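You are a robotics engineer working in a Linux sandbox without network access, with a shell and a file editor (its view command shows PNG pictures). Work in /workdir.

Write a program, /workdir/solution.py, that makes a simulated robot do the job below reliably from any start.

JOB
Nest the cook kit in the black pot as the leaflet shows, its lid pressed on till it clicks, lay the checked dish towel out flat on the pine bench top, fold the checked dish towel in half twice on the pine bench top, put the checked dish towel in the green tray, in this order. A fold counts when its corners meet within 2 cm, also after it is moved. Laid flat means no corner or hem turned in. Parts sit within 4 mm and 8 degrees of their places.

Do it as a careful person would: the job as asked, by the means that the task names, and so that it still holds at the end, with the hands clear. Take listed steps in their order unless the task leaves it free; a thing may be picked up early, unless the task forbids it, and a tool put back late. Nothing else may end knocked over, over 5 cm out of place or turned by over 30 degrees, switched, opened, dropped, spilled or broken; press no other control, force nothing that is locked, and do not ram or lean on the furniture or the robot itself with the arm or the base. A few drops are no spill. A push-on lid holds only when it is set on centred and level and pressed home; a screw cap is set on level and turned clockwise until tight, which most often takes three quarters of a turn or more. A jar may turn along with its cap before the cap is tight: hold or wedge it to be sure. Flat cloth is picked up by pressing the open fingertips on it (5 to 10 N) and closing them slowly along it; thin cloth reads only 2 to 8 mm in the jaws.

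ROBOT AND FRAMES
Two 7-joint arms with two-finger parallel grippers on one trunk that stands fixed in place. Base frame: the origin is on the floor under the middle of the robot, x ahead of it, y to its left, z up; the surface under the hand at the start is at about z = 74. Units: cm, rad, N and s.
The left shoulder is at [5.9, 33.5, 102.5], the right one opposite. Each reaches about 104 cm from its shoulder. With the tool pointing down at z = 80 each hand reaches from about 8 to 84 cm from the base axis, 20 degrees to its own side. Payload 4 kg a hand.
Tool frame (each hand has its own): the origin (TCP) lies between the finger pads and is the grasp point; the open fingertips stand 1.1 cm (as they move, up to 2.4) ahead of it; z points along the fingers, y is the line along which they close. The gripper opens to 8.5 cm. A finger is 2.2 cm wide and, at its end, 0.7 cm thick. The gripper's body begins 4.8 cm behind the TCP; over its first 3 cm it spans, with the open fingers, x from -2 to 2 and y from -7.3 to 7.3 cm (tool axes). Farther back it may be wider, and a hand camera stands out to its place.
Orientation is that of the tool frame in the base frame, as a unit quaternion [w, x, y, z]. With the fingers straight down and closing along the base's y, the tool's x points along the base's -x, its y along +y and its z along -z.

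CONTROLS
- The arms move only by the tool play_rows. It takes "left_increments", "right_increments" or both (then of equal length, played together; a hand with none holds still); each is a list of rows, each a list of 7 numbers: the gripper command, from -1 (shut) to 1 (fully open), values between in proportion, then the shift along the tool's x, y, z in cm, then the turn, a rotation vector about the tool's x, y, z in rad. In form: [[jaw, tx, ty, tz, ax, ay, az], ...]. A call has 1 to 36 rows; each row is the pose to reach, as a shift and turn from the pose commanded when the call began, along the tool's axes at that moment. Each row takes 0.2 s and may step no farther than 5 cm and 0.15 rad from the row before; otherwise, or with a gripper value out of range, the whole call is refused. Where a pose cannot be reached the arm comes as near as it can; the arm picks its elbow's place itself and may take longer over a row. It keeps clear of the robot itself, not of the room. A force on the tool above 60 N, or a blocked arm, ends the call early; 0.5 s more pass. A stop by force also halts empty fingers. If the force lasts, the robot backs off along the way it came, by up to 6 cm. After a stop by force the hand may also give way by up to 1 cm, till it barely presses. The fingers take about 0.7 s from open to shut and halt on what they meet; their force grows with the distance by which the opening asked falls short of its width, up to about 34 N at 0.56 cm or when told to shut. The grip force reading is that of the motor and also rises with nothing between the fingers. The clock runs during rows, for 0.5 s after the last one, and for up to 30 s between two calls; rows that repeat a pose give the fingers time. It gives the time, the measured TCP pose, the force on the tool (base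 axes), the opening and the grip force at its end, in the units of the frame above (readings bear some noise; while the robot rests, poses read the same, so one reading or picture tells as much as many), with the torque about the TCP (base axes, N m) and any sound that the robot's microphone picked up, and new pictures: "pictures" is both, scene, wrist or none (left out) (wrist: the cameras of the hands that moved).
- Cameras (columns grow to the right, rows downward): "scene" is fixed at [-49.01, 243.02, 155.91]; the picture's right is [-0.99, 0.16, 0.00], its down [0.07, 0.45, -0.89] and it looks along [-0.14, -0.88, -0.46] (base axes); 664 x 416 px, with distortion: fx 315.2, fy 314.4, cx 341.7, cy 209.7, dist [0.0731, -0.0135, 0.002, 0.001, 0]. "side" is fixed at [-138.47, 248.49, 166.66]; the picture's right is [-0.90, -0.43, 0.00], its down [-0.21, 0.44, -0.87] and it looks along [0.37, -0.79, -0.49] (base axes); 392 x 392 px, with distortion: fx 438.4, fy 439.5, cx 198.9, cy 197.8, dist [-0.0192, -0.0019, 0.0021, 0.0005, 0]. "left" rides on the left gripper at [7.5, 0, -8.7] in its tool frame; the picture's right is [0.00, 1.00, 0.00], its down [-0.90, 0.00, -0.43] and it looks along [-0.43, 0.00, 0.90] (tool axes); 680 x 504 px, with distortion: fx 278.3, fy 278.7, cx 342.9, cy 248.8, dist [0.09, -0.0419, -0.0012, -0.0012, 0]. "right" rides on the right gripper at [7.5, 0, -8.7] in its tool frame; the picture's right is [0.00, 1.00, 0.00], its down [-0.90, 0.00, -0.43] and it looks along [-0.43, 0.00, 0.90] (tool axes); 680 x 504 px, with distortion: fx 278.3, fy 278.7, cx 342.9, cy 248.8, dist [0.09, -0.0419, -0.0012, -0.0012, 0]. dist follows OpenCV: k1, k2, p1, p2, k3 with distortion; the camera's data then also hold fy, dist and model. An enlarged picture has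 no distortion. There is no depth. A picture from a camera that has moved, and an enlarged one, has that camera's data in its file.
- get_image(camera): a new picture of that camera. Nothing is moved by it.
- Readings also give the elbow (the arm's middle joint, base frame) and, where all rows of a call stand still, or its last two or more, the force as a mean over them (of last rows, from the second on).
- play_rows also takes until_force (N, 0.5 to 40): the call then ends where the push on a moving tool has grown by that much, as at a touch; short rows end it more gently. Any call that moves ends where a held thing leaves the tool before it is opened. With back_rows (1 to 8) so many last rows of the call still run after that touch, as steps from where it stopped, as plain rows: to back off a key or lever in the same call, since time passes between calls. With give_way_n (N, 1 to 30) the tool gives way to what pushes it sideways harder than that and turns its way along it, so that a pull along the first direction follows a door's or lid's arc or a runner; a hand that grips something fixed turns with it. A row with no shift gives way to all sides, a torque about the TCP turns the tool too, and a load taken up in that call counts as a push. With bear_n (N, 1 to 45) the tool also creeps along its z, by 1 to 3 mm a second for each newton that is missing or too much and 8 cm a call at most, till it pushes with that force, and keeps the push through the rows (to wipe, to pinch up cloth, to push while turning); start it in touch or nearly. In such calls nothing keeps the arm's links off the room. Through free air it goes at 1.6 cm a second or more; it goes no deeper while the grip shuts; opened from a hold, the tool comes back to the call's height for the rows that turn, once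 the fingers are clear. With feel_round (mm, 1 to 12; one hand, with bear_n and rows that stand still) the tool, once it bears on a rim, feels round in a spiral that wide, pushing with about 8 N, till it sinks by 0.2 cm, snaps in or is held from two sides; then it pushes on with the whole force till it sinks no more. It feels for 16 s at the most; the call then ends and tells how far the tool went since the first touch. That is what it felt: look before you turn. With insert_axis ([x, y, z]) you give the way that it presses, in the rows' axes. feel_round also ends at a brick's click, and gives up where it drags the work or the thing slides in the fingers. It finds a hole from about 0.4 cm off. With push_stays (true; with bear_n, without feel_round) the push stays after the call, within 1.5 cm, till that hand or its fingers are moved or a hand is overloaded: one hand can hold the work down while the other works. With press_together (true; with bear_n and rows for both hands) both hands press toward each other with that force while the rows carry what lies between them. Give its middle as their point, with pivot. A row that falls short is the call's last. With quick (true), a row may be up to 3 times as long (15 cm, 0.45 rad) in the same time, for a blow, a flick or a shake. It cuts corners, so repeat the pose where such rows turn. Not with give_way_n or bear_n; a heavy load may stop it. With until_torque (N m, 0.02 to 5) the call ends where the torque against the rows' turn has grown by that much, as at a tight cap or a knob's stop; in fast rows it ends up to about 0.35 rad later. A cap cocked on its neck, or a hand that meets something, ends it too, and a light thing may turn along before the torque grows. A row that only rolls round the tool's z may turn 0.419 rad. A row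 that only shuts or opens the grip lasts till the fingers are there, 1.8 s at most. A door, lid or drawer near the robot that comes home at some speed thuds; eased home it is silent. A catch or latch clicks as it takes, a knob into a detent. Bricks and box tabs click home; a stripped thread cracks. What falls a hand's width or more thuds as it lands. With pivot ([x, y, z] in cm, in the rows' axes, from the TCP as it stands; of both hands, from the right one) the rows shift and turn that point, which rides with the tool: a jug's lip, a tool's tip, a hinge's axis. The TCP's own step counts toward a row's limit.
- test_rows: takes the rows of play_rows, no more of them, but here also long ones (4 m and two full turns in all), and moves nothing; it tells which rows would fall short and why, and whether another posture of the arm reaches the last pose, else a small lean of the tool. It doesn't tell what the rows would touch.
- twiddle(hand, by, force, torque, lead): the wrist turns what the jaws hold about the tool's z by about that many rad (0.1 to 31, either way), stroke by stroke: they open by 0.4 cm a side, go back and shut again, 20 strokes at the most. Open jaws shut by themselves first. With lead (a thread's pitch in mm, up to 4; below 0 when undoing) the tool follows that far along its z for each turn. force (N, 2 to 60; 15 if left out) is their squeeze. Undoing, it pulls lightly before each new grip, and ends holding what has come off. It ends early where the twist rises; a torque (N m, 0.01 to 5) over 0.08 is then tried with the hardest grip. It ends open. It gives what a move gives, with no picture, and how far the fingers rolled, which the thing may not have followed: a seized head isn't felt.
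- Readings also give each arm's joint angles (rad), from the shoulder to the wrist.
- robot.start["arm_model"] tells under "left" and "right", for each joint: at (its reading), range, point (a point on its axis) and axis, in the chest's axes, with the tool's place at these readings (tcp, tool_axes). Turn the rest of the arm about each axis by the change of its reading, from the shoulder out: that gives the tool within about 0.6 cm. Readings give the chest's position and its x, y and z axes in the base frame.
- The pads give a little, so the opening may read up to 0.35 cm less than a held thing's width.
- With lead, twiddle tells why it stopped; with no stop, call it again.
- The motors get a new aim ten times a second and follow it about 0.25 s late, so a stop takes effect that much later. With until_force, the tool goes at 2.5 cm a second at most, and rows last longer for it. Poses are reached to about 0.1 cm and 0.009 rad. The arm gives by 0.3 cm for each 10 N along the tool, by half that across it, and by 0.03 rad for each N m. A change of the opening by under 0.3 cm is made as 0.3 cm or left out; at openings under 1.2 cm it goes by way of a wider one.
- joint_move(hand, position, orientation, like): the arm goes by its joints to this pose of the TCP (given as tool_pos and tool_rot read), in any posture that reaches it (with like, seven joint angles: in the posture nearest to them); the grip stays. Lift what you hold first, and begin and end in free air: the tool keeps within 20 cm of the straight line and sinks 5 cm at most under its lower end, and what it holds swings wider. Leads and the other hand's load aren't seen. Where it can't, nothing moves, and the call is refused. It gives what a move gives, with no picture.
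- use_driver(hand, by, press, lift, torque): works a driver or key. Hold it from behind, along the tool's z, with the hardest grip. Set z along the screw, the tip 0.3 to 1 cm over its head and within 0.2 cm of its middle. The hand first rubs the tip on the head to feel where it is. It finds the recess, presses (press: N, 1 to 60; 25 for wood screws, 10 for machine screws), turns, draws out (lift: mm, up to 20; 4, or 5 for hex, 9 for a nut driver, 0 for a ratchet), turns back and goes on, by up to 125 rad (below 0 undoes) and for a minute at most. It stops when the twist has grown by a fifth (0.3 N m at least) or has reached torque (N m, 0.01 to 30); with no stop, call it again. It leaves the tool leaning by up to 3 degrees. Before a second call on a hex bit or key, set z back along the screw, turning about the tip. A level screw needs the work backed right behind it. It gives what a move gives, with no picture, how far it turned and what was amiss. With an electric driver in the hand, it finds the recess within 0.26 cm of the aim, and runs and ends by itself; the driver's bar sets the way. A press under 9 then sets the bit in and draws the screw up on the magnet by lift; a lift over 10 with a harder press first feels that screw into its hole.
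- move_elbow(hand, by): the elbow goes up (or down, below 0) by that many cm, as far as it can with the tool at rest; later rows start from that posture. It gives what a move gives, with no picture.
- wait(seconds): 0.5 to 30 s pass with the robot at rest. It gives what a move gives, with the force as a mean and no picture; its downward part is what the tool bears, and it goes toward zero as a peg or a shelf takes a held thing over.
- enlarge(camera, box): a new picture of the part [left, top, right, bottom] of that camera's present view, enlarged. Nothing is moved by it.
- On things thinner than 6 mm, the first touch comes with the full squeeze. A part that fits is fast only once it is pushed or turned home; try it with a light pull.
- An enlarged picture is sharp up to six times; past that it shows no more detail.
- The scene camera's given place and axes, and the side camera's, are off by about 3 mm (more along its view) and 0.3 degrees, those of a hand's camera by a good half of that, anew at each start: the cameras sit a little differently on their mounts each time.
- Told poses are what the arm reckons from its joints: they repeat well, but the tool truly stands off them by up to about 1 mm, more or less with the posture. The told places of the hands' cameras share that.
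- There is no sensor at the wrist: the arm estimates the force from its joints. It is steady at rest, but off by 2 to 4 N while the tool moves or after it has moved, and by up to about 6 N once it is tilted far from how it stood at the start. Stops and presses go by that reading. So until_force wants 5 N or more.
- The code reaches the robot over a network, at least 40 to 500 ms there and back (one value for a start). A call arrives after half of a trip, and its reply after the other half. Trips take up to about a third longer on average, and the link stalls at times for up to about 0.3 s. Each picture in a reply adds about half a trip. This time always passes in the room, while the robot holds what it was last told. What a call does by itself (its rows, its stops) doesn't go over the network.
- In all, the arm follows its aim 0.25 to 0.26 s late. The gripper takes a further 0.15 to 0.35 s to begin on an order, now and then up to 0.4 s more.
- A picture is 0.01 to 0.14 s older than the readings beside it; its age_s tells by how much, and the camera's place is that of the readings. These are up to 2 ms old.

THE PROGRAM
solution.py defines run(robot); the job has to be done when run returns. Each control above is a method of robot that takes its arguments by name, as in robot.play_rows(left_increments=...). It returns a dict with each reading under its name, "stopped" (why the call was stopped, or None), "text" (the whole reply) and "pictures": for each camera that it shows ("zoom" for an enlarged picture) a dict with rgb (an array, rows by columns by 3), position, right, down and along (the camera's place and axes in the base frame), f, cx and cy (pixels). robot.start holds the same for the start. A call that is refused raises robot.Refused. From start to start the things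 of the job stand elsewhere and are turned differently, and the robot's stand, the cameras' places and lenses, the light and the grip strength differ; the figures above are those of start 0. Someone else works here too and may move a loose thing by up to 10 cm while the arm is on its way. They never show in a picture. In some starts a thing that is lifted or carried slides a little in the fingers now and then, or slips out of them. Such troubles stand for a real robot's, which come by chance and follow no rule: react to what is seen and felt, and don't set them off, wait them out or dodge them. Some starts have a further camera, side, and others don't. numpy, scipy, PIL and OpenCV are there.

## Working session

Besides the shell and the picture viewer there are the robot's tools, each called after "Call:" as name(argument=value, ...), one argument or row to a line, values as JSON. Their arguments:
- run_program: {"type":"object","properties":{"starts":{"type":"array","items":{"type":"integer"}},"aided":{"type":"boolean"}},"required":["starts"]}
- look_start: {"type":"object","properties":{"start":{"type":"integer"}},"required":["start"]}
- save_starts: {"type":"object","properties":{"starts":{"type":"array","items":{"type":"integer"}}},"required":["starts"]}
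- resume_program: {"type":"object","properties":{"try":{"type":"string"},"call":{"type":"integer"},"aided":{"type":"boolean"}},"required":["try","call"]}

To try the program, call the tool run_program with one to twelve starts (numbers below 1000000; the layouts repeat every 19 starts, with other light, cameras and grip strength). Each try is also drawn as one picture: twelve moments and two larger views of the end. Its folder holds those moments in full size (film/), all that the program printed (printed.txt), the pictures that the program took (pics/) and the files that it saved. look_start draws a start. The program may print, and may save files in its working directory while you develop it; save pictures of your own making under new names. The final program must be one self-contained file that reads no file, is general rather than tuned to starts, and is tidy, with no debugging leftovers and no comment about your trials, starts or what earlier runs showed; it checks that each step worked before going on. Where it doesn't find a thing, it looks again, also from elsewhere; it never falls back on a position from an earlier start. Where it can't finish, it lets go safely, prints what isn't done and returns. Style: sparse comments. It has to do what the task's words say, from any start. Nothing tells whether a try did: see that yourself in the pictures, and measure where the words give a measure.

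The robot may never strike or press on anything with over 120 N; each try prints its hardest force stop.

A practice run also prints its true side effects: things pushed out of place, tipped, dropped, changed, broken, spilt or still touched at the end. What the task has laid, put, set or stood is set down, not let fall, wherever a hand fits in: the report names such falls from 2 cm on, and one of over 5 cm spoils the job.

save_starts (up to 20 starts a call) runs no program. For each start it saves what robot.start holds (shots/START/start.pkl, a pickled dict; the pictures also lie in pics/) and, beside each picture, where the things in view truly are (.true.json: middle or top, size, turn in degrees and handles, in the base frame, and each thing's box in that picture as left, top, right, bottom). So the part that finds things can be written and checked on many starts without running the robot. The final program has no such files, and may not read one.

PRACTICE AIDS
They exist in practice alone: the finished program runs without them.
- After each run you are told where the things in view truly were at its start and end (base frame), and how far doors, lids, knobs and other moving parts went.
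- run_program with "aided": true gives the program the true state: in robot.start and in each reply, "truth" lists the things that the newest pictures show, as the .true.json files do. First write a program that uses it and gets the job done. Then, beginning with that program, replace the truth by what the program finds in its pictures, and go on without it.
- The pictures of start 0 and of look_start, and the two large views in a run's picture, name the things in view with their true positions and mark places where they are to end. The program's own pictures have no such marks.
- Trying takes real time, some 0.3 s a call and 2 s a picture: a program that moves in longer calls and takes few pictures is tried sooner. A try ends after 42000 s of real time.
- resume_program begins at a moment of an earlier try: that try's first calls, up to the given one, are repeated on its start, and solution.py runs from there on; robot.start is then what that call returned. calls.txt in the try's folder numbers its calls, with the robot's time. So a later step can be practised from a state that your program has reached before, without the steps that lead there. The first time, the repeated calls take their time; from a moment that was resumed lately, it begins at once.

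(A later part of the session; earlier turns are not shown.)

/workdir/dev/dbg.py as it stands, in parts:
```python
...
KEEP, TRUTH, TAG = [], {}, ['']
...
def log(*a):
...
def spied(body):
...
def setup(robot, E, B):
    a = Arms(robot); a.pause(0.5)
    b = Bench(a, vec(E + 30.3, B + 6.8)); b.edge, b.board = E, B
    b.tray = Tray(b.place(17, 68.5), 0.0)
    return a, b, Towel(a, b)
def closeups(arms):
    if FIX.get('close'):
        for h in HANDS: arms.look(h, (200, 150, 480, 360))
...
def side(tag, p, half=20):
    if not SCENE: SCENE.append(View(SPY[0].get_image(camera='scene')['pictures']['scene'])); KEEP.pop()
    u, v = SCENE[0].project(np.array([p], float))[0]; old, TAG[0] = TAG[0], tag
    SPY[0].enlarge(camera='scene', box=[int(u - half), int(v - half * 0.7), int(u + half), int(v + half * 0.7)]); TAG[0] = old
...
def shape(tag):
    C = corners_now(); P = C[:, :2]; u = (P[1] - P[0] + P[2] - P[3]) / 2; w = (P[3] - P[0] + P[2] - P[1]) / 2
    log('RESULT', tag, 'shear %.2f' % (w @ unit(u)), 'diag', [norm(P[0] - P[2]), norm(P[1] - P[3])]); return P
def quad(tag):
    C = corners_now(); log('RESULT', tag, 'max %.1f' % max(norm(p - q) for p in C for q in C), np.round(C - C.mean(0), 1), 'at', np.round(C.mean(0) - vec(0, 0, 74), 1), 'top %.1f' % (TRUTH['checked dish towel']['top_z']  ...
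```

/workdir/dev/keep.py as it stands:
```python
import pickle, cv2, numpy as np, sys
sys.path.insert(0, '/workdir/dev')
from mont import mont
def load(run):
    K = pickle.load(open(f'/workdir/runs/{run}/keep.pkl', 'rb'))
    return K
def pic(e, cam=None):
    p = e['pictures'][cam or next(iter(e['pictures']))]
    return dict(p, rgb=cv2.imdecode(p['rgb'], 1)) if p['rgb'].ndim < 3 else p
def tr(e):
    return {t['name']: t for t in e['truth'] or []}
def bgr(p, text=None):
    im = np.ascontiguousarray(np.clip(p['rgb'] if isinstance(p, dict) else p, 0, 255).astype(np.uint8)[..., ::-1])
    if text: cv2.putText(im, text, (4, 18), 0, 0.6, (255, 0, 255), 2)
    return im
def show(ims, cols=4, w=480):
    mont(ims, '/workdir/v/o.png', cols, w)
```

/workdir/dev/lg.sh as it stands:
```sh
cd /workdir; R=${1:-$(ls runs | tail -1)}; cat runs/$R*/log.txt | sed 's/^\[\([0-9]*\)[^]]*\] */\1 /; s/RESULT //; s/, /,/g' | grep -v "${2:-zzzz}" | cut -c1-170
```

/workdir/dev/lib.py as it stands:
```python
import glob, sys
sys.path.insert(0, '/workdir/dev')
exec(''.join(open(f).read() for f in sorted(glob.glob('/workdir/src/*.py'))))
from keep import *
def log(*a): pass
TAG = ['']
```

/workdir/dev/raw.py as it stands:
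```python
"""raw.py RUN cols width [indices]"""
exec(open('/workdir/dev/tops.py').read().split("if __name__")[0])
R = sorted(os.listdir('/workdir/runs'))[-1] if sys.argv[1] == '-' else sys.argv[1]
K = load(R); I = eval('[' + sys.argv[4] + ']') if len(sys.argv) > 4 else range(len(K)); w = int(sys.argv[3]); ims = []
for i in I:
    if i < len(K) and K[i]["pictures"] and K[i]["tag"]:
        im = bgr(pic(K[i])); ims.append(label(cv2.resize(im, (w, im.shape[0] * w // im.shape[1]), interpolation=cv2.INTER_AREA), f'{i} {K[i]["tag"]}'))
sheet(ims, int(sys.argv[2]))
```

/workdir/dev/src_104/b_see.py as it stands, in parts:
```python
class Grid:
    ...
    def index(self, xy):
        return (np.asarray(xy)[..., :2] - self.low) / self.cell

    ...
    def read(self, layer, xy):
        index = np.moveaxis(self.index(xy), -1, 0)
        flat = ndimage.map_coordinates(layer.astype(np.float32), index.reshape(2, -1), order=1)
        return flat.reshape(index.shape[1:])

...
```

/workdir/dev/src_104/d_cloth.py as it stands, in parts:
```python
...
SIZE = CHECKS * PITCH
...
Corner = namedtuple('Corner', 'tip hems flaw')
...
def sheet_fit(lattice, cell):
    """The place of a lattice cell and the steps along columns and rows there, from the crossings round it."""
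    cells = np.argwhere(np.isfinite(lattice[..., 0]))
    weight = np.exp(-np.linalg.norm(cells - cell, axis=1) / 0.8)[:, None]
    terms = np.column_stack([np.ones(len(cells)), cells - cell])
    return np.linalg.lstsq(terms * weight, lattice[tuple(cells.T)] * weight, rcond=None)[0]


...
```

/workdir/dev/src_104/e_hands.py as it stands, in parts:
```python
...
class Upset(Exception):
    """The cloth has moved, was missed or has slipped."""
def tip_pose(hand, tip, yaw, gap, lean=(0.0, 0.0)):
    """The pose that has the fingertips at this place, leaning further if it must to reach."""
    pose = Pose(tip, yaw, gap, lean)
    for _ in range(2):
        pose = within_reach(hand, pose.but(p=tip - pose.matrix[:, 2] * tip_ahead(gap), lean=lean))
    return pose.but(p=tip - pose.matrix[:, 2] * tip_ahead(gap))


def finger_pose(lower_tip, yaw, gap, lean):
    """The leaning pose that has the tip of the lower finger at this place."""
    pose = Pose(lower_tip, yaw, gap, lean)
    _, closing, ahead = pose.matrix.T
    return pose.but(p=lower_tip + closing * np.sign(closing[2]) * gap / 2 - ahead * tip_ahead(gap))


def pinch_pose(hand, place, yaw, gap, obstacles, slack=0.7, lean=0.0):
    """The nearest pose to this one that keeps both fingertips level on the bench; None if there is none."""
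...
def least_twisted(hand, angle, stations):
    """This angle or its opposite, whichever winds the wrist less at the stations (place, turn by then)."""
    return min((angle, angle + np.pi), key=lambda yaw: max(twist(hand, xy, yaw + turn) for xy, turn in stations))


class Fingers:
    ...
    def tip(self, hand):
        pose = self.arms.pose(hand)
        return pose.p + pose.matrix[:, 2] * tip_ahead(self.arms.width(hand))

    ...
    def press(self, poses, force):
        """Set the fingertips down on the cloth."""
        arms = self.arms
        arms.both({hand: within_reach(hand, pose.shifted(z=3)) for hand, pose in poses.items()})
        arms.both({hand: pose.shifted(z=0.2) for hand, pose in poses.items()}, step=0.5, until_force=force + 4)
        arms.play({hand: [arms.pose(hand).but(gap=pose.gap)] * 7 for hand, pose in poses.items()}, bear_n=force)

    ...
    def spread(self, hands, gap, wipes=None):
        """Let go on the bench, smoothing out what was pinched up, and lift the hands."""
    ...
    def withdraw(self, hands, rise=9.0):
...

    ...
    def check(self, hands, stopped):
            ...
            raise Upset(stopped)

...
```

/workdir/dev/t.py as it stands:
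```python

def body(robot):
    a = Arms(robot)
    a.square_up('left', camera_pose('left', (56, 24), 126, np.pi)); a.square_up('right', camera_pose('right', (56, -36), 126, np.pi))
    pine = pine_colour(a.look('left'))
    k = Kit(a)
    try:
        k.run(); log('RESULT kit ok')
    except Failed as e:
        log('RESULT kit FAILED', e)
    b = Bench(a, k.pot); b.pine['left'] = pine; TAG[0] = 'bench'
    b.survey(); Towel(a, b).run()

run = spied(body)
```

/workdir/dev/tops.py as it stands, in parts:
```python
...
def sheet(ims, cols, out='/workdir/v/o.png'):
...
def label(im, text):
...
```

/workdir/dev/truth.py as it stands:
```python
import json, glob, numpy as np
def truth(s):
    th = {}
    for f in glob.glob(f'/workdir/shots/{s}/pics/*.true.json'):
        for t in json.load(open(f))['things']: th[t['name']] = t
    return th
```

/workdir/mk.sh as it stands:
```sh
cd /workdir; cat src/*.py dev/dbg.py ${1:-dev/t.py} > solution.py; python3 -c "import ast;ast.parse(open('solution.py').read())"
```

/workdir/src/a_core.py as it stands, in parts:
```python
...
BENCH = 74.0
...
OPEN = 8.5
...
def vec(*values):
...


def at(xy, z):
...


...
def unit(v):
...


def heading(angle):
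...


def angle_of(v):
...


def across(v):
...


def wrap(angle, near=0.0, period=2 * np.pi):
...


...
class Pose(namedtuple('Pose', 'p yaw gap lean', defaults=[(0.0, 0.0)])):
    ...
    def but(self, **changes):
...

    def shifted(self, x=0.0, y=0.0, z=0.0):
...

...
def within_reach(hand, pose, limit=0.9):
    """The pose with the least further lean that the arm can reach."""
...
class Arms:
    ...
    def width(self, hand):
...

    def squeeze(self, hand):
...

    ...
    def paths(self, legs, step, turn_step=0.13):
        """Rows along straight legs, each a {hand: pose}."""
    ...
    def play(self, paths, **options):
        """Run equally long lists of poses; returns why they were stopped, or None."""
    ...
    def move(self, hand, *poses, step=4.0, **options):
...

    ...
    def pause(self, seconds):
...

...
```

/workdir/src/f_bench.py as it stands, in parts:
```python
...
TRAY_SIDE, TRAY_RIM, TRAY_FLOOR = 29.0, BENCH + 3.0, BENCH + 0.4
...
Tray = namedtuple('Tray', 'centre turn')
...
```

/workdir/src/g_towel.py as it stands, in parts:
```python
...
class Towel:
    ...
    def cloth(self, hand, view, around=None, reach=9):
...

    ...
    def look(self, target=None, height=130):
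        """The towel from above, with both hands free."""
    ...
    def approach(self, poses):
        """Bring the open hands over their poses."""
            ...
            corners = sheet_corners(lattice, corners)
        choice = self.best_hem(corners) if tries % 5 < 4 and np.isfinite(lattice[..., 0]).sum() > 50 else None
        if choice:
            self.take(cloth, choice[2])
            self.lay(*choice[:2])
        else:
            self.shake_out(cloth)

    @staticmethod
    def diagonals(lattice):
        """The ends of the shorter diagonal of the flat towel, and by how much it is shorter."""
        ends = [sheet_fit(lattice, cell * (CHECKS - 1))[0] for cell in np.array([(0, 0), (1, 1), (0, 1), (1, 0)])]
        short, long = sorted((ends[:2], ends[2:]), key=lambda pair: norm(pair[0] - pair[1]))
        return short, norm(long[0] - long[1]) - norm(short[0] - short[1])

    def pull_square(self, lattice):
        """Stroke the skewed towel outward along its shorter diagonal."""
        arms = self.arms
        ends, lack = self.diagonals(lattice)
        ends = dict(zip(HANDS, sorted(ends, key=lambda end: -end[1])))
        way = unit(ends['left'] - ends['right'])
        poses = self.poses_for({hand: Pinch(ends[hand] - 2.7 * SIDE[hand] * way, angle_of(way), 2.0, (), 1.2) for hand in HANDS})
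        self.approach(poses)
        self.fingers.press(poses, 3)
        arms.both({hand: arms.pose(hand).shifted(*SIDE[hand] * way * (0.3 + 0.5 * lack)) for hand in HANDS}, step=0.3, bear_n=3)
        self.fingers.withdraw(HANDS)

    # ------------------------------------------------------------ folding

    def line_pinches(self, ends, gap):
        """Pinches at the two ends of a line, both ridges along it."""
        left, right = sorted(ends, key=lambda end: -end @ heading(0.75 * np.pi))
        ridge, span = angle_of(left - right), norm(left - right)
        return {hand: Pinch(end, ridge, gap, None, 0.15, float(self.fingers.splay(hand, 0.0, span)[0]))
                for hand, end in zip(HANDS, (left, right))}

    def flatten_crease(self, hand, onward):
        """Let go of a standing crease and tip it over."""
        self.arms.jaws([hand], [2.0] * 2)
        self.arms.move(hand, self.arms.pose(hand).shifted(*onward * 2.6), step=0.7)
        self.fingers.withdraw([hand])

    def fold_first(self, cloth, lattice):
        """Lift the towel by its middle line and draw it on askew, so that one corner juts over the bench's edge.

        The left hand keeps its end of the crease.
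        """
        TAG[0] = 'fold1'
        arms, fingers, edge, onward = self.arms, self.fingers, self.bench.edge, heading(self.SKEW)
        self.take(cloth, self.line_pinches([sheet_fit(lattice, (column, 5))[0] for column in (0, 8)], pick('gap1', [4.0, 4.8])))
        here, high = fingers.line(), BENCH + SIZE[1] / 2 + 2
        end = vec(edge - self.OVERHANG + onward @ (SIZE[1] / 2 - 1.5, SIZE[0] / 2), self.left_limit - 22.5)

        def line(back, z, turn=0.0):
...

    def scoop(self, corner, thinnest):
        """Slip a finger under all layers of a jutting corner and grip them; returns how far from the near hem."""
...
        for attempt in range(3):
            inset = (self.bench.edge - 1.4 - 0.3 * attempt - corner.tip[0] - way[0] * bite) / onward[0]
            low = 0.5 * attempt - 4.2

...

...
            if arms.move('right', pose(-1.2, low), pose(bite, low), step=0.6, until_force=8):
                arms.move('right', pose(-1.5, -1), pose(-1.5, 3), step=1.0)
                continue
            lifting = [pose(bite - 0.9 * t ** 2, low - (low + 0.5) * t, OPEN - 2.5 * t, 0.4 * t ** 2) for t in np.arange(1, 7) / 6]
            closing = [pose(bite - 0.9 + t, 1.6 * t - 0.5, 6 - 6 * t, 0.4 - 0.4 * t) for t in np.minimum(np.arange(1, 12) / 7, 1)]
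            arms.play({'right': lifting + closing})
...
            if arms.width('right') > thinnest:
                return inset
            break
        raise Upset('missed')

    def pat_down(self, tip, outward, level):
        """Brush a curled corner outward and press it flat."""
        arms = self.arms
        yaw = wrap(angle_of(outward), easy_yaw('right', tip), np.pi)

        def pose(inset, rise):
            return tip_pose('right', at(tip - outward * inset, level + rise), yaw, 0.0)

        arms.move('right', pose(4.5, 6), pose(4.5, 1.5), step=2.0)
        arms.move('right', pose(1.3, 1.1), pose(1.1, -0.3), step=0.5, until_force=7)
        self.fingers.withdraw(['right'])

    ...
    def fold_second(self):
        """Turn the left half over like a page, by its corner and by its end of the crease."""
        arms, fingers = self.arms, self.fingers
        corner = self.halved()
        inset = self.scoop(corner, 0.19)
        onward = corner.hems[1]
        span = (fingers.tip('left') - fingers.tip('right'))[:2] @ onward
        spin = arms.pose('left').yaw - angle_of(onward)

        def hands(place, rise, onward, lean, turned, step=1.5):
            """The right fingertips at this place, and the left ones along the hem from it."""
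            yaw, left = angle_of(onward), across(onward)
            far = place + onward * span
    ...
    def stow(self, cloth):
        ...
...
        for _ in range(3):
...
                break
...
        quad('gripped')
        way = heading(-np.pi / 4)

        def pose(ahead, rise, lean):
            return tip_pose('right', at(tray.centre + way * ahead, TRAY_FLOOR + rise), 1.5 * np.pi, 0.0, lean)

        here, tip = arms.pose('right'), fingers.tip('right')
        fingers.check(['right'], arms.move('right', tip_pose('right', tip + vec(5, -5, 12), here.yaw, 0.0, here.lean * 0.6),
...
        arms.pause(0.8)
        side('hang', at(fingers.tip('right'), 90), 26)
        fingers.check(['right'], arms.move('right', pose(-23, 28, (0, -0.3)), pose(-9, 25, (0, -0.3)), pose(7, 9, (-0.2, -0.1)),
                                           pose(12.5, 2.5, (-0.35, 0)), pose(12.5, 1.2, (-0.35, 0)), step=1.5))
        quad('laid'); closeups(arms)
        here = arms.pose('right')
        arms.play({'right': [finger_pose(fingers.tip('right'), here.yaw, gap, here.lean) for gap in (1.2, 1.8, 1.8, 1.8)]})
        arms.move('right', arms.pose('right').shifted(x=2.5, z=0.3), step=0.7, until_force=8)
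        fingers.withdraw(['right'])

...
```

View /workdir/v/o.png

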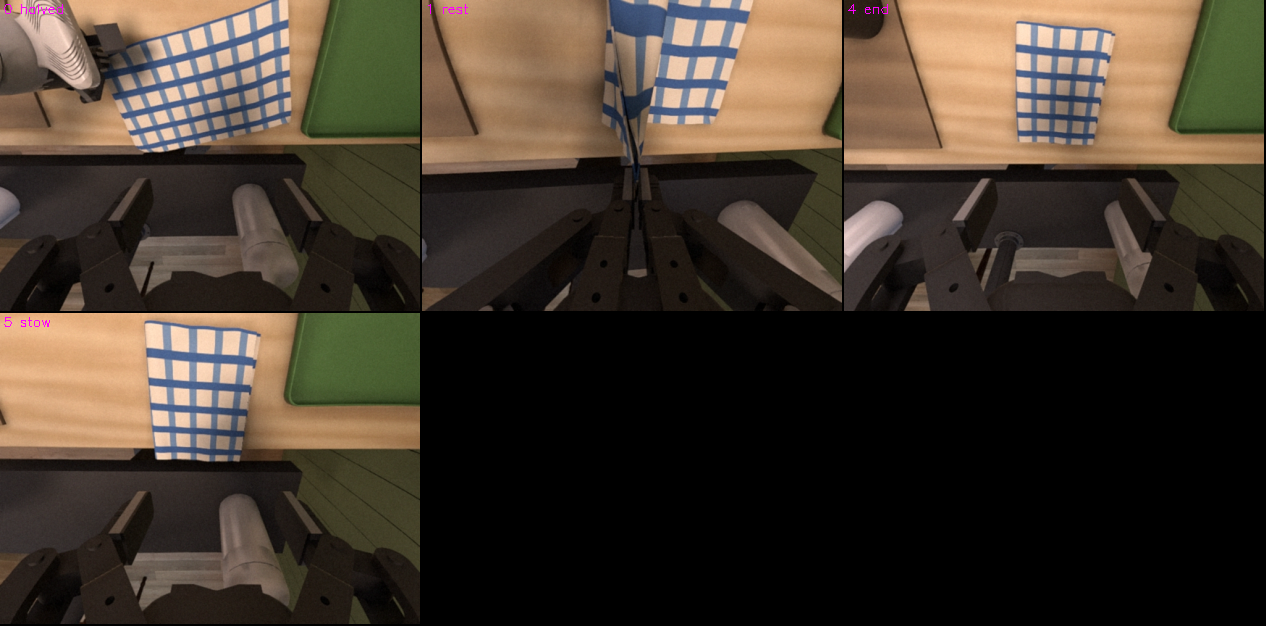

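```bash
cd /workdir && python3 - <<'E'
p='src/g_towel.py'; s=open(p).read()
a=s.index("    @staticmethod\n    def scoop_pose("); b=s.index("    def pat_down")
s=s[:a]+'''    def scoop(self, corner, thinnest):
        """Slip a finger under all layers of a jutting corner and grip them; returns how far from the near hem."""
        arms, onward, way, bite = self.arms, corner.hems[1], heading(self.SKEW - np.pi / 2), self.BITE
        for attempt in range(3):
            inset = (self.bench.edge - 1.4 - 0.3 * attempt - corner.tip[0] - way[0] * bite) / onward[0]
            low = 0.5 * attempt - 4.2

            def pose(depth, rise, gap=OPEN, out=0.0, lean=0.8 - 0.07 * attempt):
                lower_tip = at(corner.tip + onward * inset + way * depth - (out, 0), BENCH + rise)
                return finger_pose(lower_tip, np.pi + self.SKEW, gap, way * lean)

            arms.move('right', within_reach('right', pose(0, 12, lean=0.3)), pose(-1.2, 1), step=3.0)
            if arms.move('right', pose(-1.2, low), pose(bite, low), step=0.6, until_force=8):
                arms.move('right', pose(-1.5, -1), pose(-1.5, 3), step=1.0)
                continue
            lifting = [pose(bite - 0.9 * t ** 2, low - (low + 0.5) * t, OPEN - 2.5 * t, 0.4 * t ** 2) for t in np.arange(1, 7) / 6]
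            closing = [pose(bite - 0.9 + t, 1.6 * t - 0.5, 6 - 6 * t, 0.4 - 0.4 * t) for t in np.minimum(np.arange(1, 12) / 7, 1)]
            arms.play({'right': lifting + closing})
            log('RESULT corner grip', inset, arms.width('right'), arms.squeeze('right'), arms.last['right_elbow'])
            if arms.width('right') > thinnest:
                return inset
            break
        raise Upset('missed')

'''+s[b:]
s=s.replace("self.scoop(corner, heading(self.SKEW - np.pi / 2), 0.8, 0.19)","self.scoop(corner, 0.19)")
a=s.index("    @staticmethod\n    def loose_corner("); b=s.index("        quad('gripped')")
s=s[:a]+'''    @staticmethod
    def loose_corner(cloth, toward):
        """The corner of the quartered towel where its four corners meet, which lies this way from its middle."""
        lattice = cloth.lattice()
        log('  loose', lattice.shape[:2], np.isfinite(lattice[..., 0]).sum())
        if lattice.shape[0] < 4 or lattice.shape[1] < 5:
            raise Upset('not quartered')
        _, *steps = sheet_fit(lattice, (1.5, 2))
        place, short, long = sheet_fit(lattice[::-int(np.sign(steps[0] @ toward)), ::-int(np.sign(steps[1] @ toward))], (0.5, 0.5))
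        return Corner(place - short - long, (unit(short), unit(long)), 0.0)

    def slide(self, corner, tip, long):
        """Press on the middle of the quartered towel and slide it, its loose corners to `tip`, its long hem along `long`."""
        arms = self.arms
        turn = wrap(angle_of(long) - angle_of(corner.hems[1]))
        middles = corner.tip + SIZE / 4 @ corner.hems, tip + SIZE / 4 @ (across(long), long)
        start = pinch_pose('right', middles[0], least_twisted('right', angle_of(corner.hems[0]), [(middles[0], turn / 2)]), OPEN, [], 0.0)
        self.approach({'right': start})
        self.fingers.press({'right': start}, 5)
        here = arms.pose('right')
        shift = middles[1] - middles[0]
        turned = here.shifted(0.3 * shift[0], shift[1]).but(yaw=here.yaw + turn)
        arms.play(arms.paths([{'right': turned}, {'right': turned.shifted(0.7 * shift[0])}], 0.7, 0.08), bear_n=5)
        self.fingers.withdraw(['right'])

    def stow(self, cloth):
        """Take the towel by its four corners at the bench's edge and draw it into the tray along the tray's diagonal."""
        TAG[0] = 'stow'
        arms, fingers, tray = self.arms, self.fingers, self.bench.tray
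        corner, goal = self.loose_corner(cloth, vec(-1, -1)), vec(self.bench.edge - 2.7, self.left_limit - 12)
        for _ in range(3):
            self.slide(corner, goal, heading(self.SKEW / 2 - np.pi / 2))
            corner = self.loose_corner(self.cloth('right', self.bench.look('right', goal + vec(10, -9), 108)), vec(-1, 1))
            quad('slid'); log('  tip', corner.tip, goal, corner.hems[1])
            if abs(corner.tip[0] - goal[0]) < 0.6:
                break
        self.scoop(corner._replace(hems=corner.hems[::-1]), 0.3)
'''+s[b:]
s=s.replace("""tip_pose('right', tip + vec(5, 3, 12), here.yaw, 0.0, here.lean * 0.6),
                                           tip_pose('right', tip + vec(8, 3, 30), here.yaw, 0.0), pose(-23, 31, (0, -0.3)), step=2.5))""","""tip_pose('right', tip + vec(5, -5, 12), here.yaw, 0.0, here.lean * 0.6),
                                           tip_pose('right', tip + vec(8, -9, 30), here.yaw, 0.0), pose(-23, 31, (0, -0.3)), step=2.5))""")
open(p,'w').write(s)
E
cat > dev/t_v5.py <<'E'

def body(robot):
    a, b, t = setup(robot, 21.75, 11.64); fingers = t.fingers; self = t
    a.mount.update(left=vec(0.07,0.16,-0.22), right=vec(-0.14,-0.16,0))
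    b.tray = Tray(vec(44.7, -53.7), 0.0); t.layers = 4
    TAG[0] = 'end'; cloth = t.look(vec(b.edge + 15, t.left_limit - 19), 112); quad('end')
    t.stow(cloth)
    TAG[0] = 'end'; b.look('right', b.tray.centre, 108); quad('stowed')
run = spied(body)
E
sh mk.sh dev/t_v5.py; grep -c . runs/106_start132/calls.txt; sed -n '280,290p' runs/106_start132/calls.txt; grep -l "held thing left" runs/*/log.txt | while read f; do n=$(grep -n -m1 "kit ok\|kit FAILED" $f | cut -d: -f1); [ -n "$n" ] && head -$n $f | grep -B3 "held thing left" | grep "locate" | sed "s|^|$f |" | cut -c1-80;  [ -n "$n" ] && head -$n $f | grep -q "held thing left" && sed -n ${n}p $f | sed "s|^|$f |"; done; grep -h "kit ok\|kit FAILED" runs/*/log.txt | sed 's/.*RESULT//' | sort | uniq -c
```

```text
305
280 564.9 s play_rows
281 565.9 s play_rows
282 568.6 s play_rows
283 568.8 s get_image
284 569.8 s play_rows
285 572.8 s play_rows
286 573.0 s get_image
287 573.3 s get_image
288 575.4 s play_rows
289 576.5 s play_rows
290 578.4 s play_rows
runs/104_start124/log.txt [54 93s p17] locate can stove [-0.1, -0.0] 0.82 74.90 
runs/104_start124/log.txt [82 142s p26] RESULT kit FAILED the can stove is not nested
      2  kit FAILED the can stove is not nested
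      1  kit FAILED the pot is not found
     21  kit ok
```

Call:
resume_program(
  try="106_start132",
  call=287,
  aided=true,
)

```text
start 132: the program ran to its end; ended at 634 s after 33 calls; force stops 0; side effects: camp tray was pushed out of place; picture: runs/107_start132/film.png
truly, at the start (base frame, cm): windscreen ring middle [53.1, 37.2, 77.7], turned -139.0 degrees; brass dish middle [30.1, 36.0, 75.9], turned 127.0 degrees; purple can stove middle [41.5, 34.5, 77.2], turned -90.0 degrees; orange flame cover middle [41.3, 17.5, 76.7], turned -90.0 degrees; white fuel measure middle [49.1, 27.2, 75.7], turned -150.0 degrees; billy lid middle [27.4, 17.7, 76.3], turned -96.0 degrees; checked dish towel middle [52.7, -5.8, 76.5], its own corners [[53.0, -19.5, 74.1], [48.2, -8.9, 74.1], [60.0, 5.4, 74.1], [53.4, -9.5, 79.6]], 17% lying open; pine bench top top [61.5, -10.5, 74.0], turned 90.0 degrees; camp tray top [42.2, -45.7, 74.4], turned -85.0 degrees; cook kit board middle [42.5, 26.0, 75.0], turned -90.0 degrees; black billy pot middle [52.3, 18.8, 78.8], turned -90.0 degrees
truly, at the end (base frame, cm): billy lid middle [52.3, 19.0, 83.4], turned -92.0 degrees; checked dish towel middle [48.4, -54.2, 75.5], its own corners [[55.8, -64.9, 76.1], [56.6, -64.3, 76.2], [57.1, -64.6, 76.2], [55.5, -64.4, 76.4]], 18% lying open; pine bench top top [61.5, -10.5, 74.0], turned 90.0 degrees; camp tray top [44.6, -53.5, 74.4], turned -90.0 degrees; green tray middle [44.6, -53.5, 75.5], turned -90.0 degrees; cook kit board middle [42.5, 26.0, 75.0], turned -90.0 degrees; black billy pot middle [52.3, 19.0, 78.8], turned -90.0 degrees; green camp t-shirt middle [71.1, -46.0, 77.5], its own corners (two of the hem, then the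 upper outer ends) [[79.2, -46.5, 74.2], [71.6, -48.3, 74.1], [69.5, -36.2, 74.1], [77.2, -53.3, 74.3]], the middle of its top edge [61.9, -40.7, 74.2], 17% lying open
truly, parts that move: brown kit box right side turns from 90 (shut) to 0 (open) degrees: 0 at the start, 0 to 0 on the way, 0 at the end
```

```bash
cd /workdir && sh dev/lg.sh "" pick; python3 dev/raw.py - 3 420; for f in $(grep -l "held thing left" runs/*/log.txt); do grep -B6 "held thing left" $f | grep -E "locate|width|holds|  pot" | tail -1 | sed "s|^|$f |" | cut -c1-110; done; echo; grep -l "locate windscreen" runs/*/log.txt | wc -l; grep -h "the held thing left" runs/*/log.txt | grep -c '!!'
```

```text
4 end towel 27,-23,0.2 28,-23,0.7 28,-23,1.4 27,-23,0.1 0.26 top 2.2 sides 0.2 0.9 0.7 1.4
5 end max 1.4 [[-0.3,-0.2,-0.4],[0.3,0.2,0.1],[0.3,0.0,0.8],[-0.3,0.0,-0.5]] at [27.2,-23.1,0.6] top 2.2
5 loose [4.0,5.0] 20
14 loose [4.0,5.0] 20
15 slid max 2.0 [[-0.0,0.2,-0.6],[0.1,-0.3,0.4],[-0.2,-0.2,1.1],[0.2,0.2,-0.8]] at [19.2,-8.2,-0.6] top 2.2
15 tip [18.91,-8.42] [19.05,-8.0] [0.14,-0.99]
18 corner grip 1.02 0.44 25.50 [11.6,0.8,126.9]
19 gripped max 0.6 [[-0.2,0.1,0.1],[0.1,-0.1,-0.1],[-0.2,-0.0,0.2],[0.2,0.1,-0.2]] at [19.4,-8.9,2.7] top 2.9
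27 laid max 0.6 [[0.1,-0.2,0.2],[-0.0,0.2,-0.3],[0.2,-0.1,0.0],[-0.1,0.0,0.0]] at [54.4,-63.2,4.1] top 4.3
33 stowed max 1.6 [[-0.5,-0.4,-0.1],[0.4,0.2,-0.0],[0.9,-0.0,-0.0],[-0.8,0.1,0.2]] at [56.2,-64.6,2.2] top 4.6
runs/026_start49/log.txt [63 113s p19]   width 4.60 17.80
runs/104_start124/log.txt [61 103s p18]   width 4.65 18.40

36
44
```

View /workdir/v/o.png

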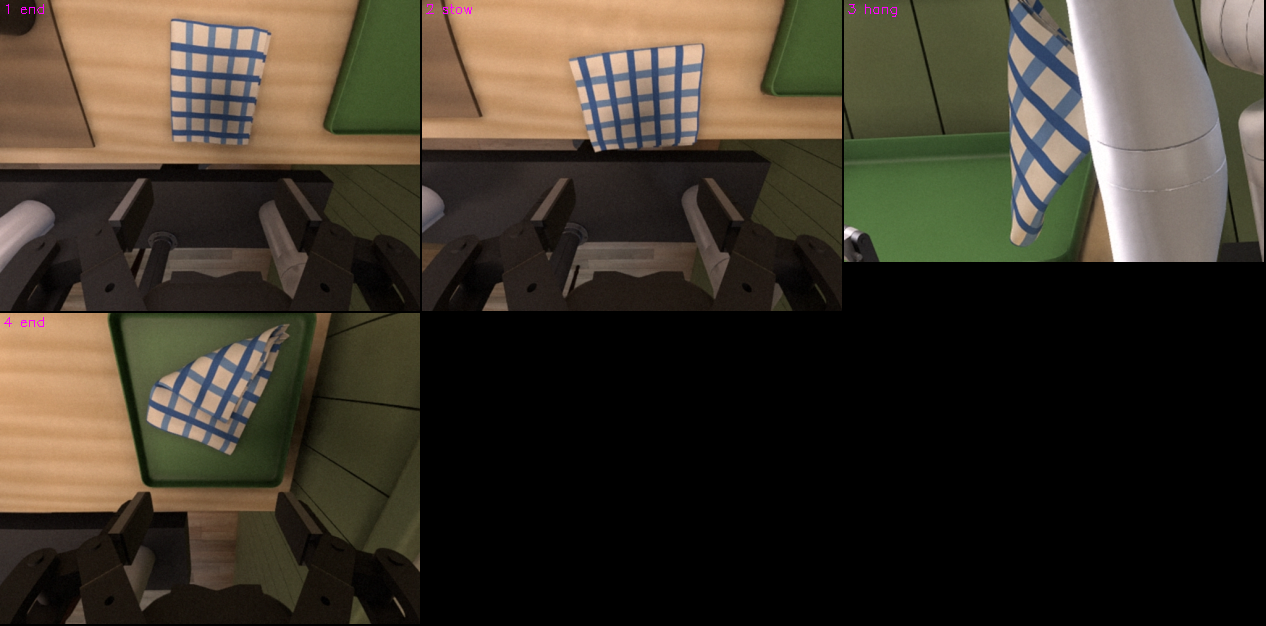

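```bash
cd /workdir && python3 - <<'E'
p='src/g_towel.py'; s=open(p).read()
a=s.index("        way = heading(-np.pi / 4)\n"); b=s.index("        quad('laid'); closeups(arms)")
s=s[:a]+'''        way, tip = heading(-np.pi / 4), fingers.tip('right')[:2]

        def pose(place, rise, lean, yaw=1.25 * np.pi):
            return tip_pose('right', at(place, TRAY_FLOOR + rise), yaw, 0.0, lean)

        # With this lean the towel's diagonal hangs straight down, and its wings stay spread.
        hanging = -0.62 * across(way)
        fingers.check(['right'], arms.move('right', pose(tip + 2 * way, 9, vec(-0.2, -0.75), np.pi + 0.4), pose(tip + 8 * way, 19, vec(-0.4, -0.55)),
                                           pose(tip + 12 * way, 32, hanging), pose(tray.centre - 23 * way, 32, hanging), step=2.5))
        arms.pause(0.8)
        side('hang', at(fingers.tip('right'), 90), 26)
        stations = (-23, 28.5, hanging), (-9, 25, hanging), (6, 10, hanging), (12, 3, (-0.35, -0.1), 1.45 * np.pi), (12.5, 1.2, (-0.4, 0), 1.5 * np.pi)
        fingers.check(['right'], arms.move('right', *[pose(tray.centre + ahead * way, *rest) for ahead, *rest in stations], step=1.5))
'''+s[b:]
open(p,'w').write(s)
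E
sh mk.sh dev/t_v5.py
```

```text
(no output)
```

Call:
resume_program(
  try="106_start132",
  call=287,
  aided=true,
)

```text
start 132: the program ran to its end; ended at 635 s after 33 calls; force stops 0; side effects: camp tray was pushed out of place; picture: runs/108_start132/film.png
truly, at the start (base frame, cm): windscreen ring middle [53.1, 37.2, 77.7], turned -139.0 degrees; brass dish middle [30.1, 36.0, 75.9], turned 127.0 degrees; purple can stove middle [41.5, 34.5, 77.2], turned -90.0 degrees; orange flame cover middle [41.3, 17.5, 76.7], turned -90.0 degrees; white fuel measure middle [49.1, 27.2, 75.7], turned -150.0 degrees; billy lid middle [27.4, 17.7, 76.3], turned -96.0 degrees; checked dish towel middle [52.7, -5.8, 76.5], its own corners [[53.0, -19.5, 74.1], [48.2, -8.9, 74.1], [60.0, 5.4, 74.1], [53.4, -9.5, 79.6]], 17% lying open; pine bench top top [61.5, -10.5, 74.0], turned 90.0 degrees; camp tray top [42.2, -45.7, 74.4], turned -85.0 degrees; cook kit board middle [42.5, 26.0, 75.0], turned -90.0 degrees; black billy pot middle [52.3, 18.8, 78.8], turned -90.0 degrees
truly, at the end (base frame, cm): billy lid middle [52.3, 19.0, 83.4], turned -92.0 degrees; checked dish towel middle [47.8, -55.5, 75.3], its own corners [[55.8, -65.0, 75.1], [56.1, -64.4, 74.7], [56.7, -64.6, 74.5], [55.5, -64.3, 75.4]], 23% lying open; pine bench top top [61.5, -10.5, 74.0], turned 90.0 degrees; camp tray top [44.6, -53.5, 74.4], turned -90.0 degrees; green tray middle [44.6, -53.5, 75.5], turned -90.0 degrees; cook kit board middle [42.5, 26.0, 75.0], turned -90.0 degrees; black billy pot middle [52.3, 19.0, 78.8], turned -90.0 degrees; green camp t-shirt middle [71.1, -46.0, 77.5], its own corners (two of the hem, then the upper outer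 ends) [[79.2, -46.5, 74.2], [71.6, -48.3, 74.1], [69.5, -36.2, 74.1], [77.2, -53.3, 74.3]], the middle of its top edge [61.9, -40.7, 74.2], 17% lying open
truly, parts that move: brown kit box right side turns from 90 (shut) to 0 (open) degrees: 0 at the start, 0 to 0 on the way, 0 at the end
```

```bash
cd /workdir && sh dev/lg.sh "" pick; python3 - <<'E'
exec(open('/workdir/dev/tops.py').read().split("if __name__")[0])
R=sorted(os.listdir('/workdir/runs'))[-1]; K=load(R); ims=[]
for i in (3,4):
    im=bgr(pic(K[i])); ims.append(cv2.resize(im,(480,im.shape[0]*480//im.shape[1]),interpolation=cv2.INTER_AREA))
K=load('104_start130')
for i in (17,18,20,21,24,25):
    im=bgr(pic(K[i])); ims.append(label(cv2.resize(im[0:300,140:540],(480,360),interpolation=cv2.INTER_CUBIC),f'130 {i} {K[i]["tag"]}'))
sheet(ims,3)
E
grep -n "can stove\|hover\|inspect" runs/104_start130/log.txt | sed -n 6,14p | cut -c1-100; sh dev/lg.sh 026_start49 pick | sed -n 14,36p | cut -c1-130
```

```text
4 end towel 27,-23,0.2 28,-23,0.7 28,-23,1.4 27,-23,0.1 0.26 top 2.2 sides 0.2 0.9 0.7 1.4
5 end max 1.4 [[-0.3,-0.2,-0.4],[0.3,0.2,0.1],[0.3,0.0,0.8],[-0.3,0.0,-0.5]] at [27.2,-23.1,0.6] top 2.2
5 loose [4.0,5.0] 20
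14 loose [4.0,5.0] 20
15 slid max 2.0 [[-0.0,0.2,-0.6],[0.1,-0.3,0.4],[-0.2,-0.2,1.1],[0.2,0.2,-0.8]] at [19.2,-8.2,-0.6] top 2.2
15 tip [18.91,-8.42] [19.05,-8.0] [0.14,-0.99]
18 corner grip 1.02 0.44 25.50 [11.6,0.7,127.0]
19 gripped max 0.5 [[-0.2,0.1,0.1],[0.1,-0.2,-0.1],[-0.2,0.0,0.2],[0.2,0.0,-0.1]] at [19.4,-9.0,2.7] top 2.9
27 laid max 0.6 [[0.0,-0.2,0.2],[-0.1,0.2,-0.2],[0.1,-0.0,0.1],[-0.2,0.1,-0.0]] at [54.4,-63.1,4.0] top 4.2
33 stowed max 1.5 [[-0.2,-0.4,0.2],[0.1,0.2,-0.2],[0.7,-0.0,-0.4],[-0.5,0.3,0.5]] at [56.0,-64.6,0.9] top 3.7
16:[58 93s p18]   hover [-0.2, 0.05] 0.55 true [0.16, 0.3] yaw 2.85 [0.0, 0.0]
21:[73 116s p20]   inspect pot [-0.05, -0.23] part [0.07, -0.27] 0.66 true [0.2, -0.1] 0.05 dish [0.
22:[76 121s p21]   hover [-0.35, 0.31] 0.65 true [0.18, 0.4] yaw 2.73 [0.0, 0.0]
23:[80 127s p22] locate can stove [-18.34, 7.31] 0.09 74.90 0.00
24:[88 142s p26] locate can stove [-0.04, 0.24] 0.61 74.90 0.87
25:[91 148s p27]   hover [-0.78, -0.4] 0.62 true [0.04, -0.24] yaw 2.74 [0.0, 0.0]
26:[94 151s p28] locate can stove [0.25, -1.02] 0.56 74.90 0.03
27:[102 165s p32] locate can stove [-0.3, 0.09] 0.60 74.90 0.87
28:[105 171s p33]   hover [-0.52, -0.15] 0.63 true [0.3, -0.09] yaw 2.73 [0.0, 0.0]
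54 inspect pot [0.15,0.11] part [-0.32,0.34] 0.73 true [-0.2,0.2] 0.00 dish [-0.33,0.33] [-0.2,0.2]
56 locate can stove [0.07,0.13] 0.78 74.90 0.94
59 hover [-0.18,0.02] 0.67 true [-0.07,-0.13] yaw 2.93 [0.0,0.0]
63 width 4.60 17.80
64 !! heard: thud
64 !! stopped in row 6 (left hand): the held thing left the tool; the commanded pose is now the measured one
70 inspect pot [0.21,0.14] part [-0.27,-1.07] 0.35 true [-17.7,7.1] -0.45 dish [-0.33,0.3] [-0.2,0.2]
72 locate can stove [-1.41,-0.4] 0.22 74.90 0.00
84 Traceback (most recent call last):
  File "solution.py",line 792,in run
    body(SPY[0])
    ~~~~^^^^^^^^
  File "solution.py",line 808,in body
    k = Kit(a); k.run(); log('mount',a.mount['left'])
                ~~~~~^^
  File "solution.py",line 753,in run
    self.nest(part,NESTING[index:])
    ~~~~~~~~~^^^^^^^^^^^^^^^^^^^^^^^
  File "solution.py",line 746,in nest
    raise Failed(f'the {part.name} is not nested')
<run_path>.Failed: the can stove is not nested
```

View /workdir/v/o.png

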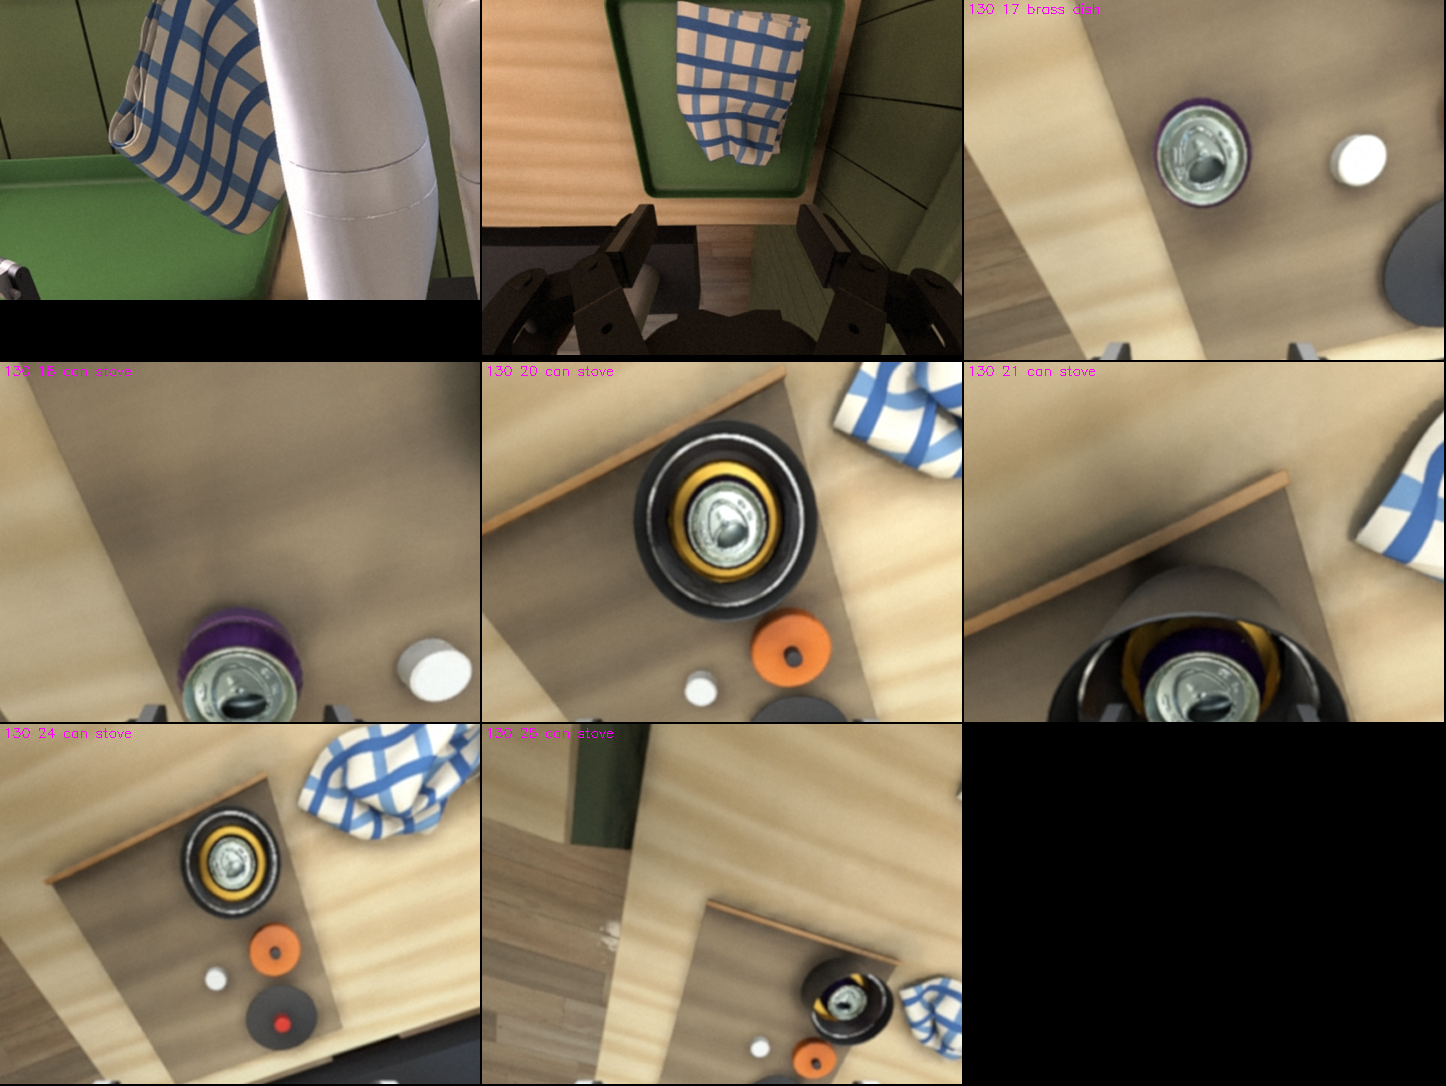

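```bash
cd /workdir && for f in $(grep -l "locate can stove" runs/*/log.txt); do echo -n "$(echo $f | cut -d/ -f2 | sed 's/_start/:/') "; grep -A9 -m1 "locate can stove" $f | grep -E "width|left the tool|hover" | sed 's/.*width//; s/.*left the tool.*/ SLIP/; s/.*hover.*true \(\[[^]]*\]\) yaw \([^ ]*\) \(.*\)/\1 \3/' | tr '\n' ';' | sed 's/, /,/g' | cut -c1-80; echo; done | grep -v '^$' | tail -36; cat dev/kitdata.py; head -20 dev/tops.py
```

```text
025:10 [-0.14,-0.04] [0.0,0.0];[-0.09,-0.07] [0.0,0.0];
025:13 [0.01,-0.06] [0.0,0.0];[0.05,-0.08] [0.0,0.0];
025:2 [-0.02,-0.1] [0.0,0.0];[-0.05,-0.02] [0.0,0.0];
026:41 [0.01,-0.21] [0.0,0.0]; 4.75 17.90; 4.75 17.10;[0.01,-0.16] [0.0,0.0]; 1.40 26.6
026:42 [0.1,-0.16] [0.0,0.0]; 4.64 20.70; 4.64 20.70;[0.01,-0.18] [0.0,0.0]; 4.64 16.40
026:44 [-0.08,-0.14] [0.0,0.0]; 4.67 17.30; 4.67 17.50;[-0.02,-0.11] [0.0,0.0]; 1.35 31
026:45 [0.2,-0.06] [0.0,0.0]; 4.72 5.20; 4.72 5.30;[0.28,-0.08] [0.0,0.0]; 1.35 21.70;
026:47 [-0.01,0.06] [0.0,0.0]; 4.62 17.60; 4.62 17.80;[0.04,-0.03] [0.0,0.0]; 1.36 30.9
026:49 [-0.07,-0.13] [0.0,0.0]; 4.60 17.80; SLIP;
072:112 [0.04,-0.04] [0.0,0.0]; 4.76 17.70; 4.76 17.40;[0.1,-0.18] [0.0,0.0]; 1.40 38.50
072:113 [0.02,-0.17] [0.0,0.0]; 4.69 18.50; 4.69 19.50;[-0.44,-0.01] [0.0,0.0]; 4.64 19.
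072:114 [-0.06,-0.02] [0.0,0.0]; 4.66 4.50; 4.66 4.90;[0.04,-0.04] [0.0,0.0]; 1.37 20.60
072:115 [0.07,-0.07] [0.0,0.0]; 4.75 18.40; 4.75 18.00;[0.08,-0.12] [0.0,0.0]; 1.36 28.2
072:116 [-0.06,-0.24] [0.0,0.0]; 4.76 19.10; 4.76 18.70;[-0.48,0.18] [0.0,0.0]; 4.68 18.
072:117 [-0.01,-0.08] [0.0,0.0]; 4.76 17.80; 4.76 17.90;[-0.04,-0.04] [0.0,0.0]; 1.39 23
072:118 [0.11,-0.14] [0.0,0.0]; 4.65 17.20; 4.65 17.10;[-0.36,0.12] [0.0,0.0]; 4.75 17.4
072:119 [-0.02,-0.16] [0.0,0.0]; 4.64 16.90; 4.64 16.80;[-0.02,-0.04] [0.0,0.0]; 1.36 44
072:120 [0.0,-0.08] [0.0,0.0]; 4.58 16.80; 4.58 17.00;[-0.02,-0.04] [0.0,0.0]; 1.36 30.6
072:121 [0.12,-0.07] [0.0,0.0]; 4.73 15.90; 4.73 16.20;[0.12,-0.02] [0.0,0.0]; 1.37 27.1
072:122 [-0.0,-0.05] [0.0,0.0]; 4.67 17.50; 4.67 17.60;[0.03,-0.15] [0.0,0.0]; 1.39 38.1
072:123 [0.02,0.13] [0.0,0.0]; 4.65 16.70; 4.65 17.50;[0.08,0.02] [0.0,0.0]; 1.35 38.80;
104:124 [0.1,0.0] [0.0,0.0]; 4.65 18.40; SLIP;
104:125 [-0.06,-0.06] [0.0,0.0]; 4.64 20.70; 4.64 20.20;[-0.02,-0.02] [0.0,0.0]; 1.37 36
104:126 [-0.03,-0.19] [0.0,0.0]; 4.77 17.80; 4.77 17.90;[-0.04,-0.11] [0.0,0.0]; 1.41 39
104:127 [0.22,-0.02] [0.0,0.0]; 4.76 17.70; 4.76 17.70;[0.16,0.02] [0.0,0.0]; 1.36 38.90
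104:128 [0.04,-0.04] [0.0,0.0]; 4.64 17.20; 4.64 17.50;[0.12,-0.08] [0.0,0.0]; 1.36 27.1
104:129 [0.14,-0.2] [0.0,0.0]; 4.73 18.20; 4.73 18.60;[-0.31,0.04] [0.0,0.0];
104:130 [0.16,0.3] [0.0,0.0]; 4.60 17.10; 4.60 17.20;[0.18,0.4] [0.0,0.0];
104:132 [0.08,-0.12] [0.0,0.0]; 4.67 17.80; 4.67 17.20;[0.14,-0.16] [0.0,0.0]; 1.36 25.7
104:133 [0.06,0.04] [0.0,0.0]; 4.68 17.40; 4.68 17.50;[0.06,-0.1] [0.0,0.0]; 1.35 27.30;
104:134 [0.08,-0.02] [0.0,0.0]; 4.75 17.70; 4.75 18.00;[0.12,-0.1] [0.0,0.0]; 1.37 23.70
104:135 [-0.11,0.02] [0.0,0.0]; 4.71 18.10; 4.71 18.30;[-0.04,-0.02] [0.0,0.0]; 1.36 27.
import sys, glob, os, pickle; sys.path.insert(0, '/workdir/dev')
from keep import *
from truth import truth
def overviews():
    for d in sorted(glob.glob('/workdir/runs/02[1-9]_*') + glob.glob('/workdir/runs/0[3-9]*')):
        if not os.path.exists(d + '/keep.pkl'): continue
        for e in load(os.path.basename(d)):
            if e['tag'].startswith('overview') and 'left' in e['pictures'] and e['truth']:
                yield os.path.basename(d) + e['tag'][8:], pic(e, 'left'), tr(e)
def shots():
    for d in sorted(glob.glob('/workdir/shots/*'), key=lambda d: int(os.path.basename(d))):
        s = int(os.path.basename(d))
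        yield 'shot%d' % s, pickle.load(open(d + '/start.pkl', 'rb'))['pictures']['left'], truth(s)
"""Rectified views of a run's pictures: tops.py RUN [cols] [first] [last] [x0 x1 y0 y1]"""
import os
exec(open('/workdir/dev/lib.py').read())
def top(e, box=(16, 80, -55, 10), cell=0.2, marks=True):
    cam = next(iter(e['pictures'])); v = View(pic(e, cam))
    g = Grid((box[0], box[2]), (box[1], box[3]), cell)
    c, seen = v.sample(g.points(74.2)); im = bgr(c * seen[..., None])
    for p in tr(e).get('checked dish towel', {}).get('own_corners', []) if marks else []:
        i = g.index(p); cv2.circle(im, (int(i[1]), int(i[0])), 3, (0, 0, 255), 1)
    return np.ascontiguousarray(im[::-1, ::-1])
def sheet(ims, cols, out='/workdir/v/o.png'):
    h = max(i.shape[0] for i in ims); w = max(i.shape[1] for i in ims)
    ims = [np.pad(i, ((0, h - i.shape[0] + 2), (0, w - i.shape[1] + 2), (0, 0))) for i in ims]
    while len(ims) % cols: ims.append(ims[0] * 0)
    cv2.imwrite(out, np.vstack([np.hstack(ims[i:i + cols]) for i in range(0, len(ims), cols)]))
def label(im, text):
    cv2.putText(im, text, (3, 13), 0, 0.45, (255, 0, 255), 1); return im
if __name__ == '__main__':
    A = sys.argv[1:]
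    R = sorted(os.listdir('/workdir/runs'))[-1] if A[0] == '-' else A[0]
```

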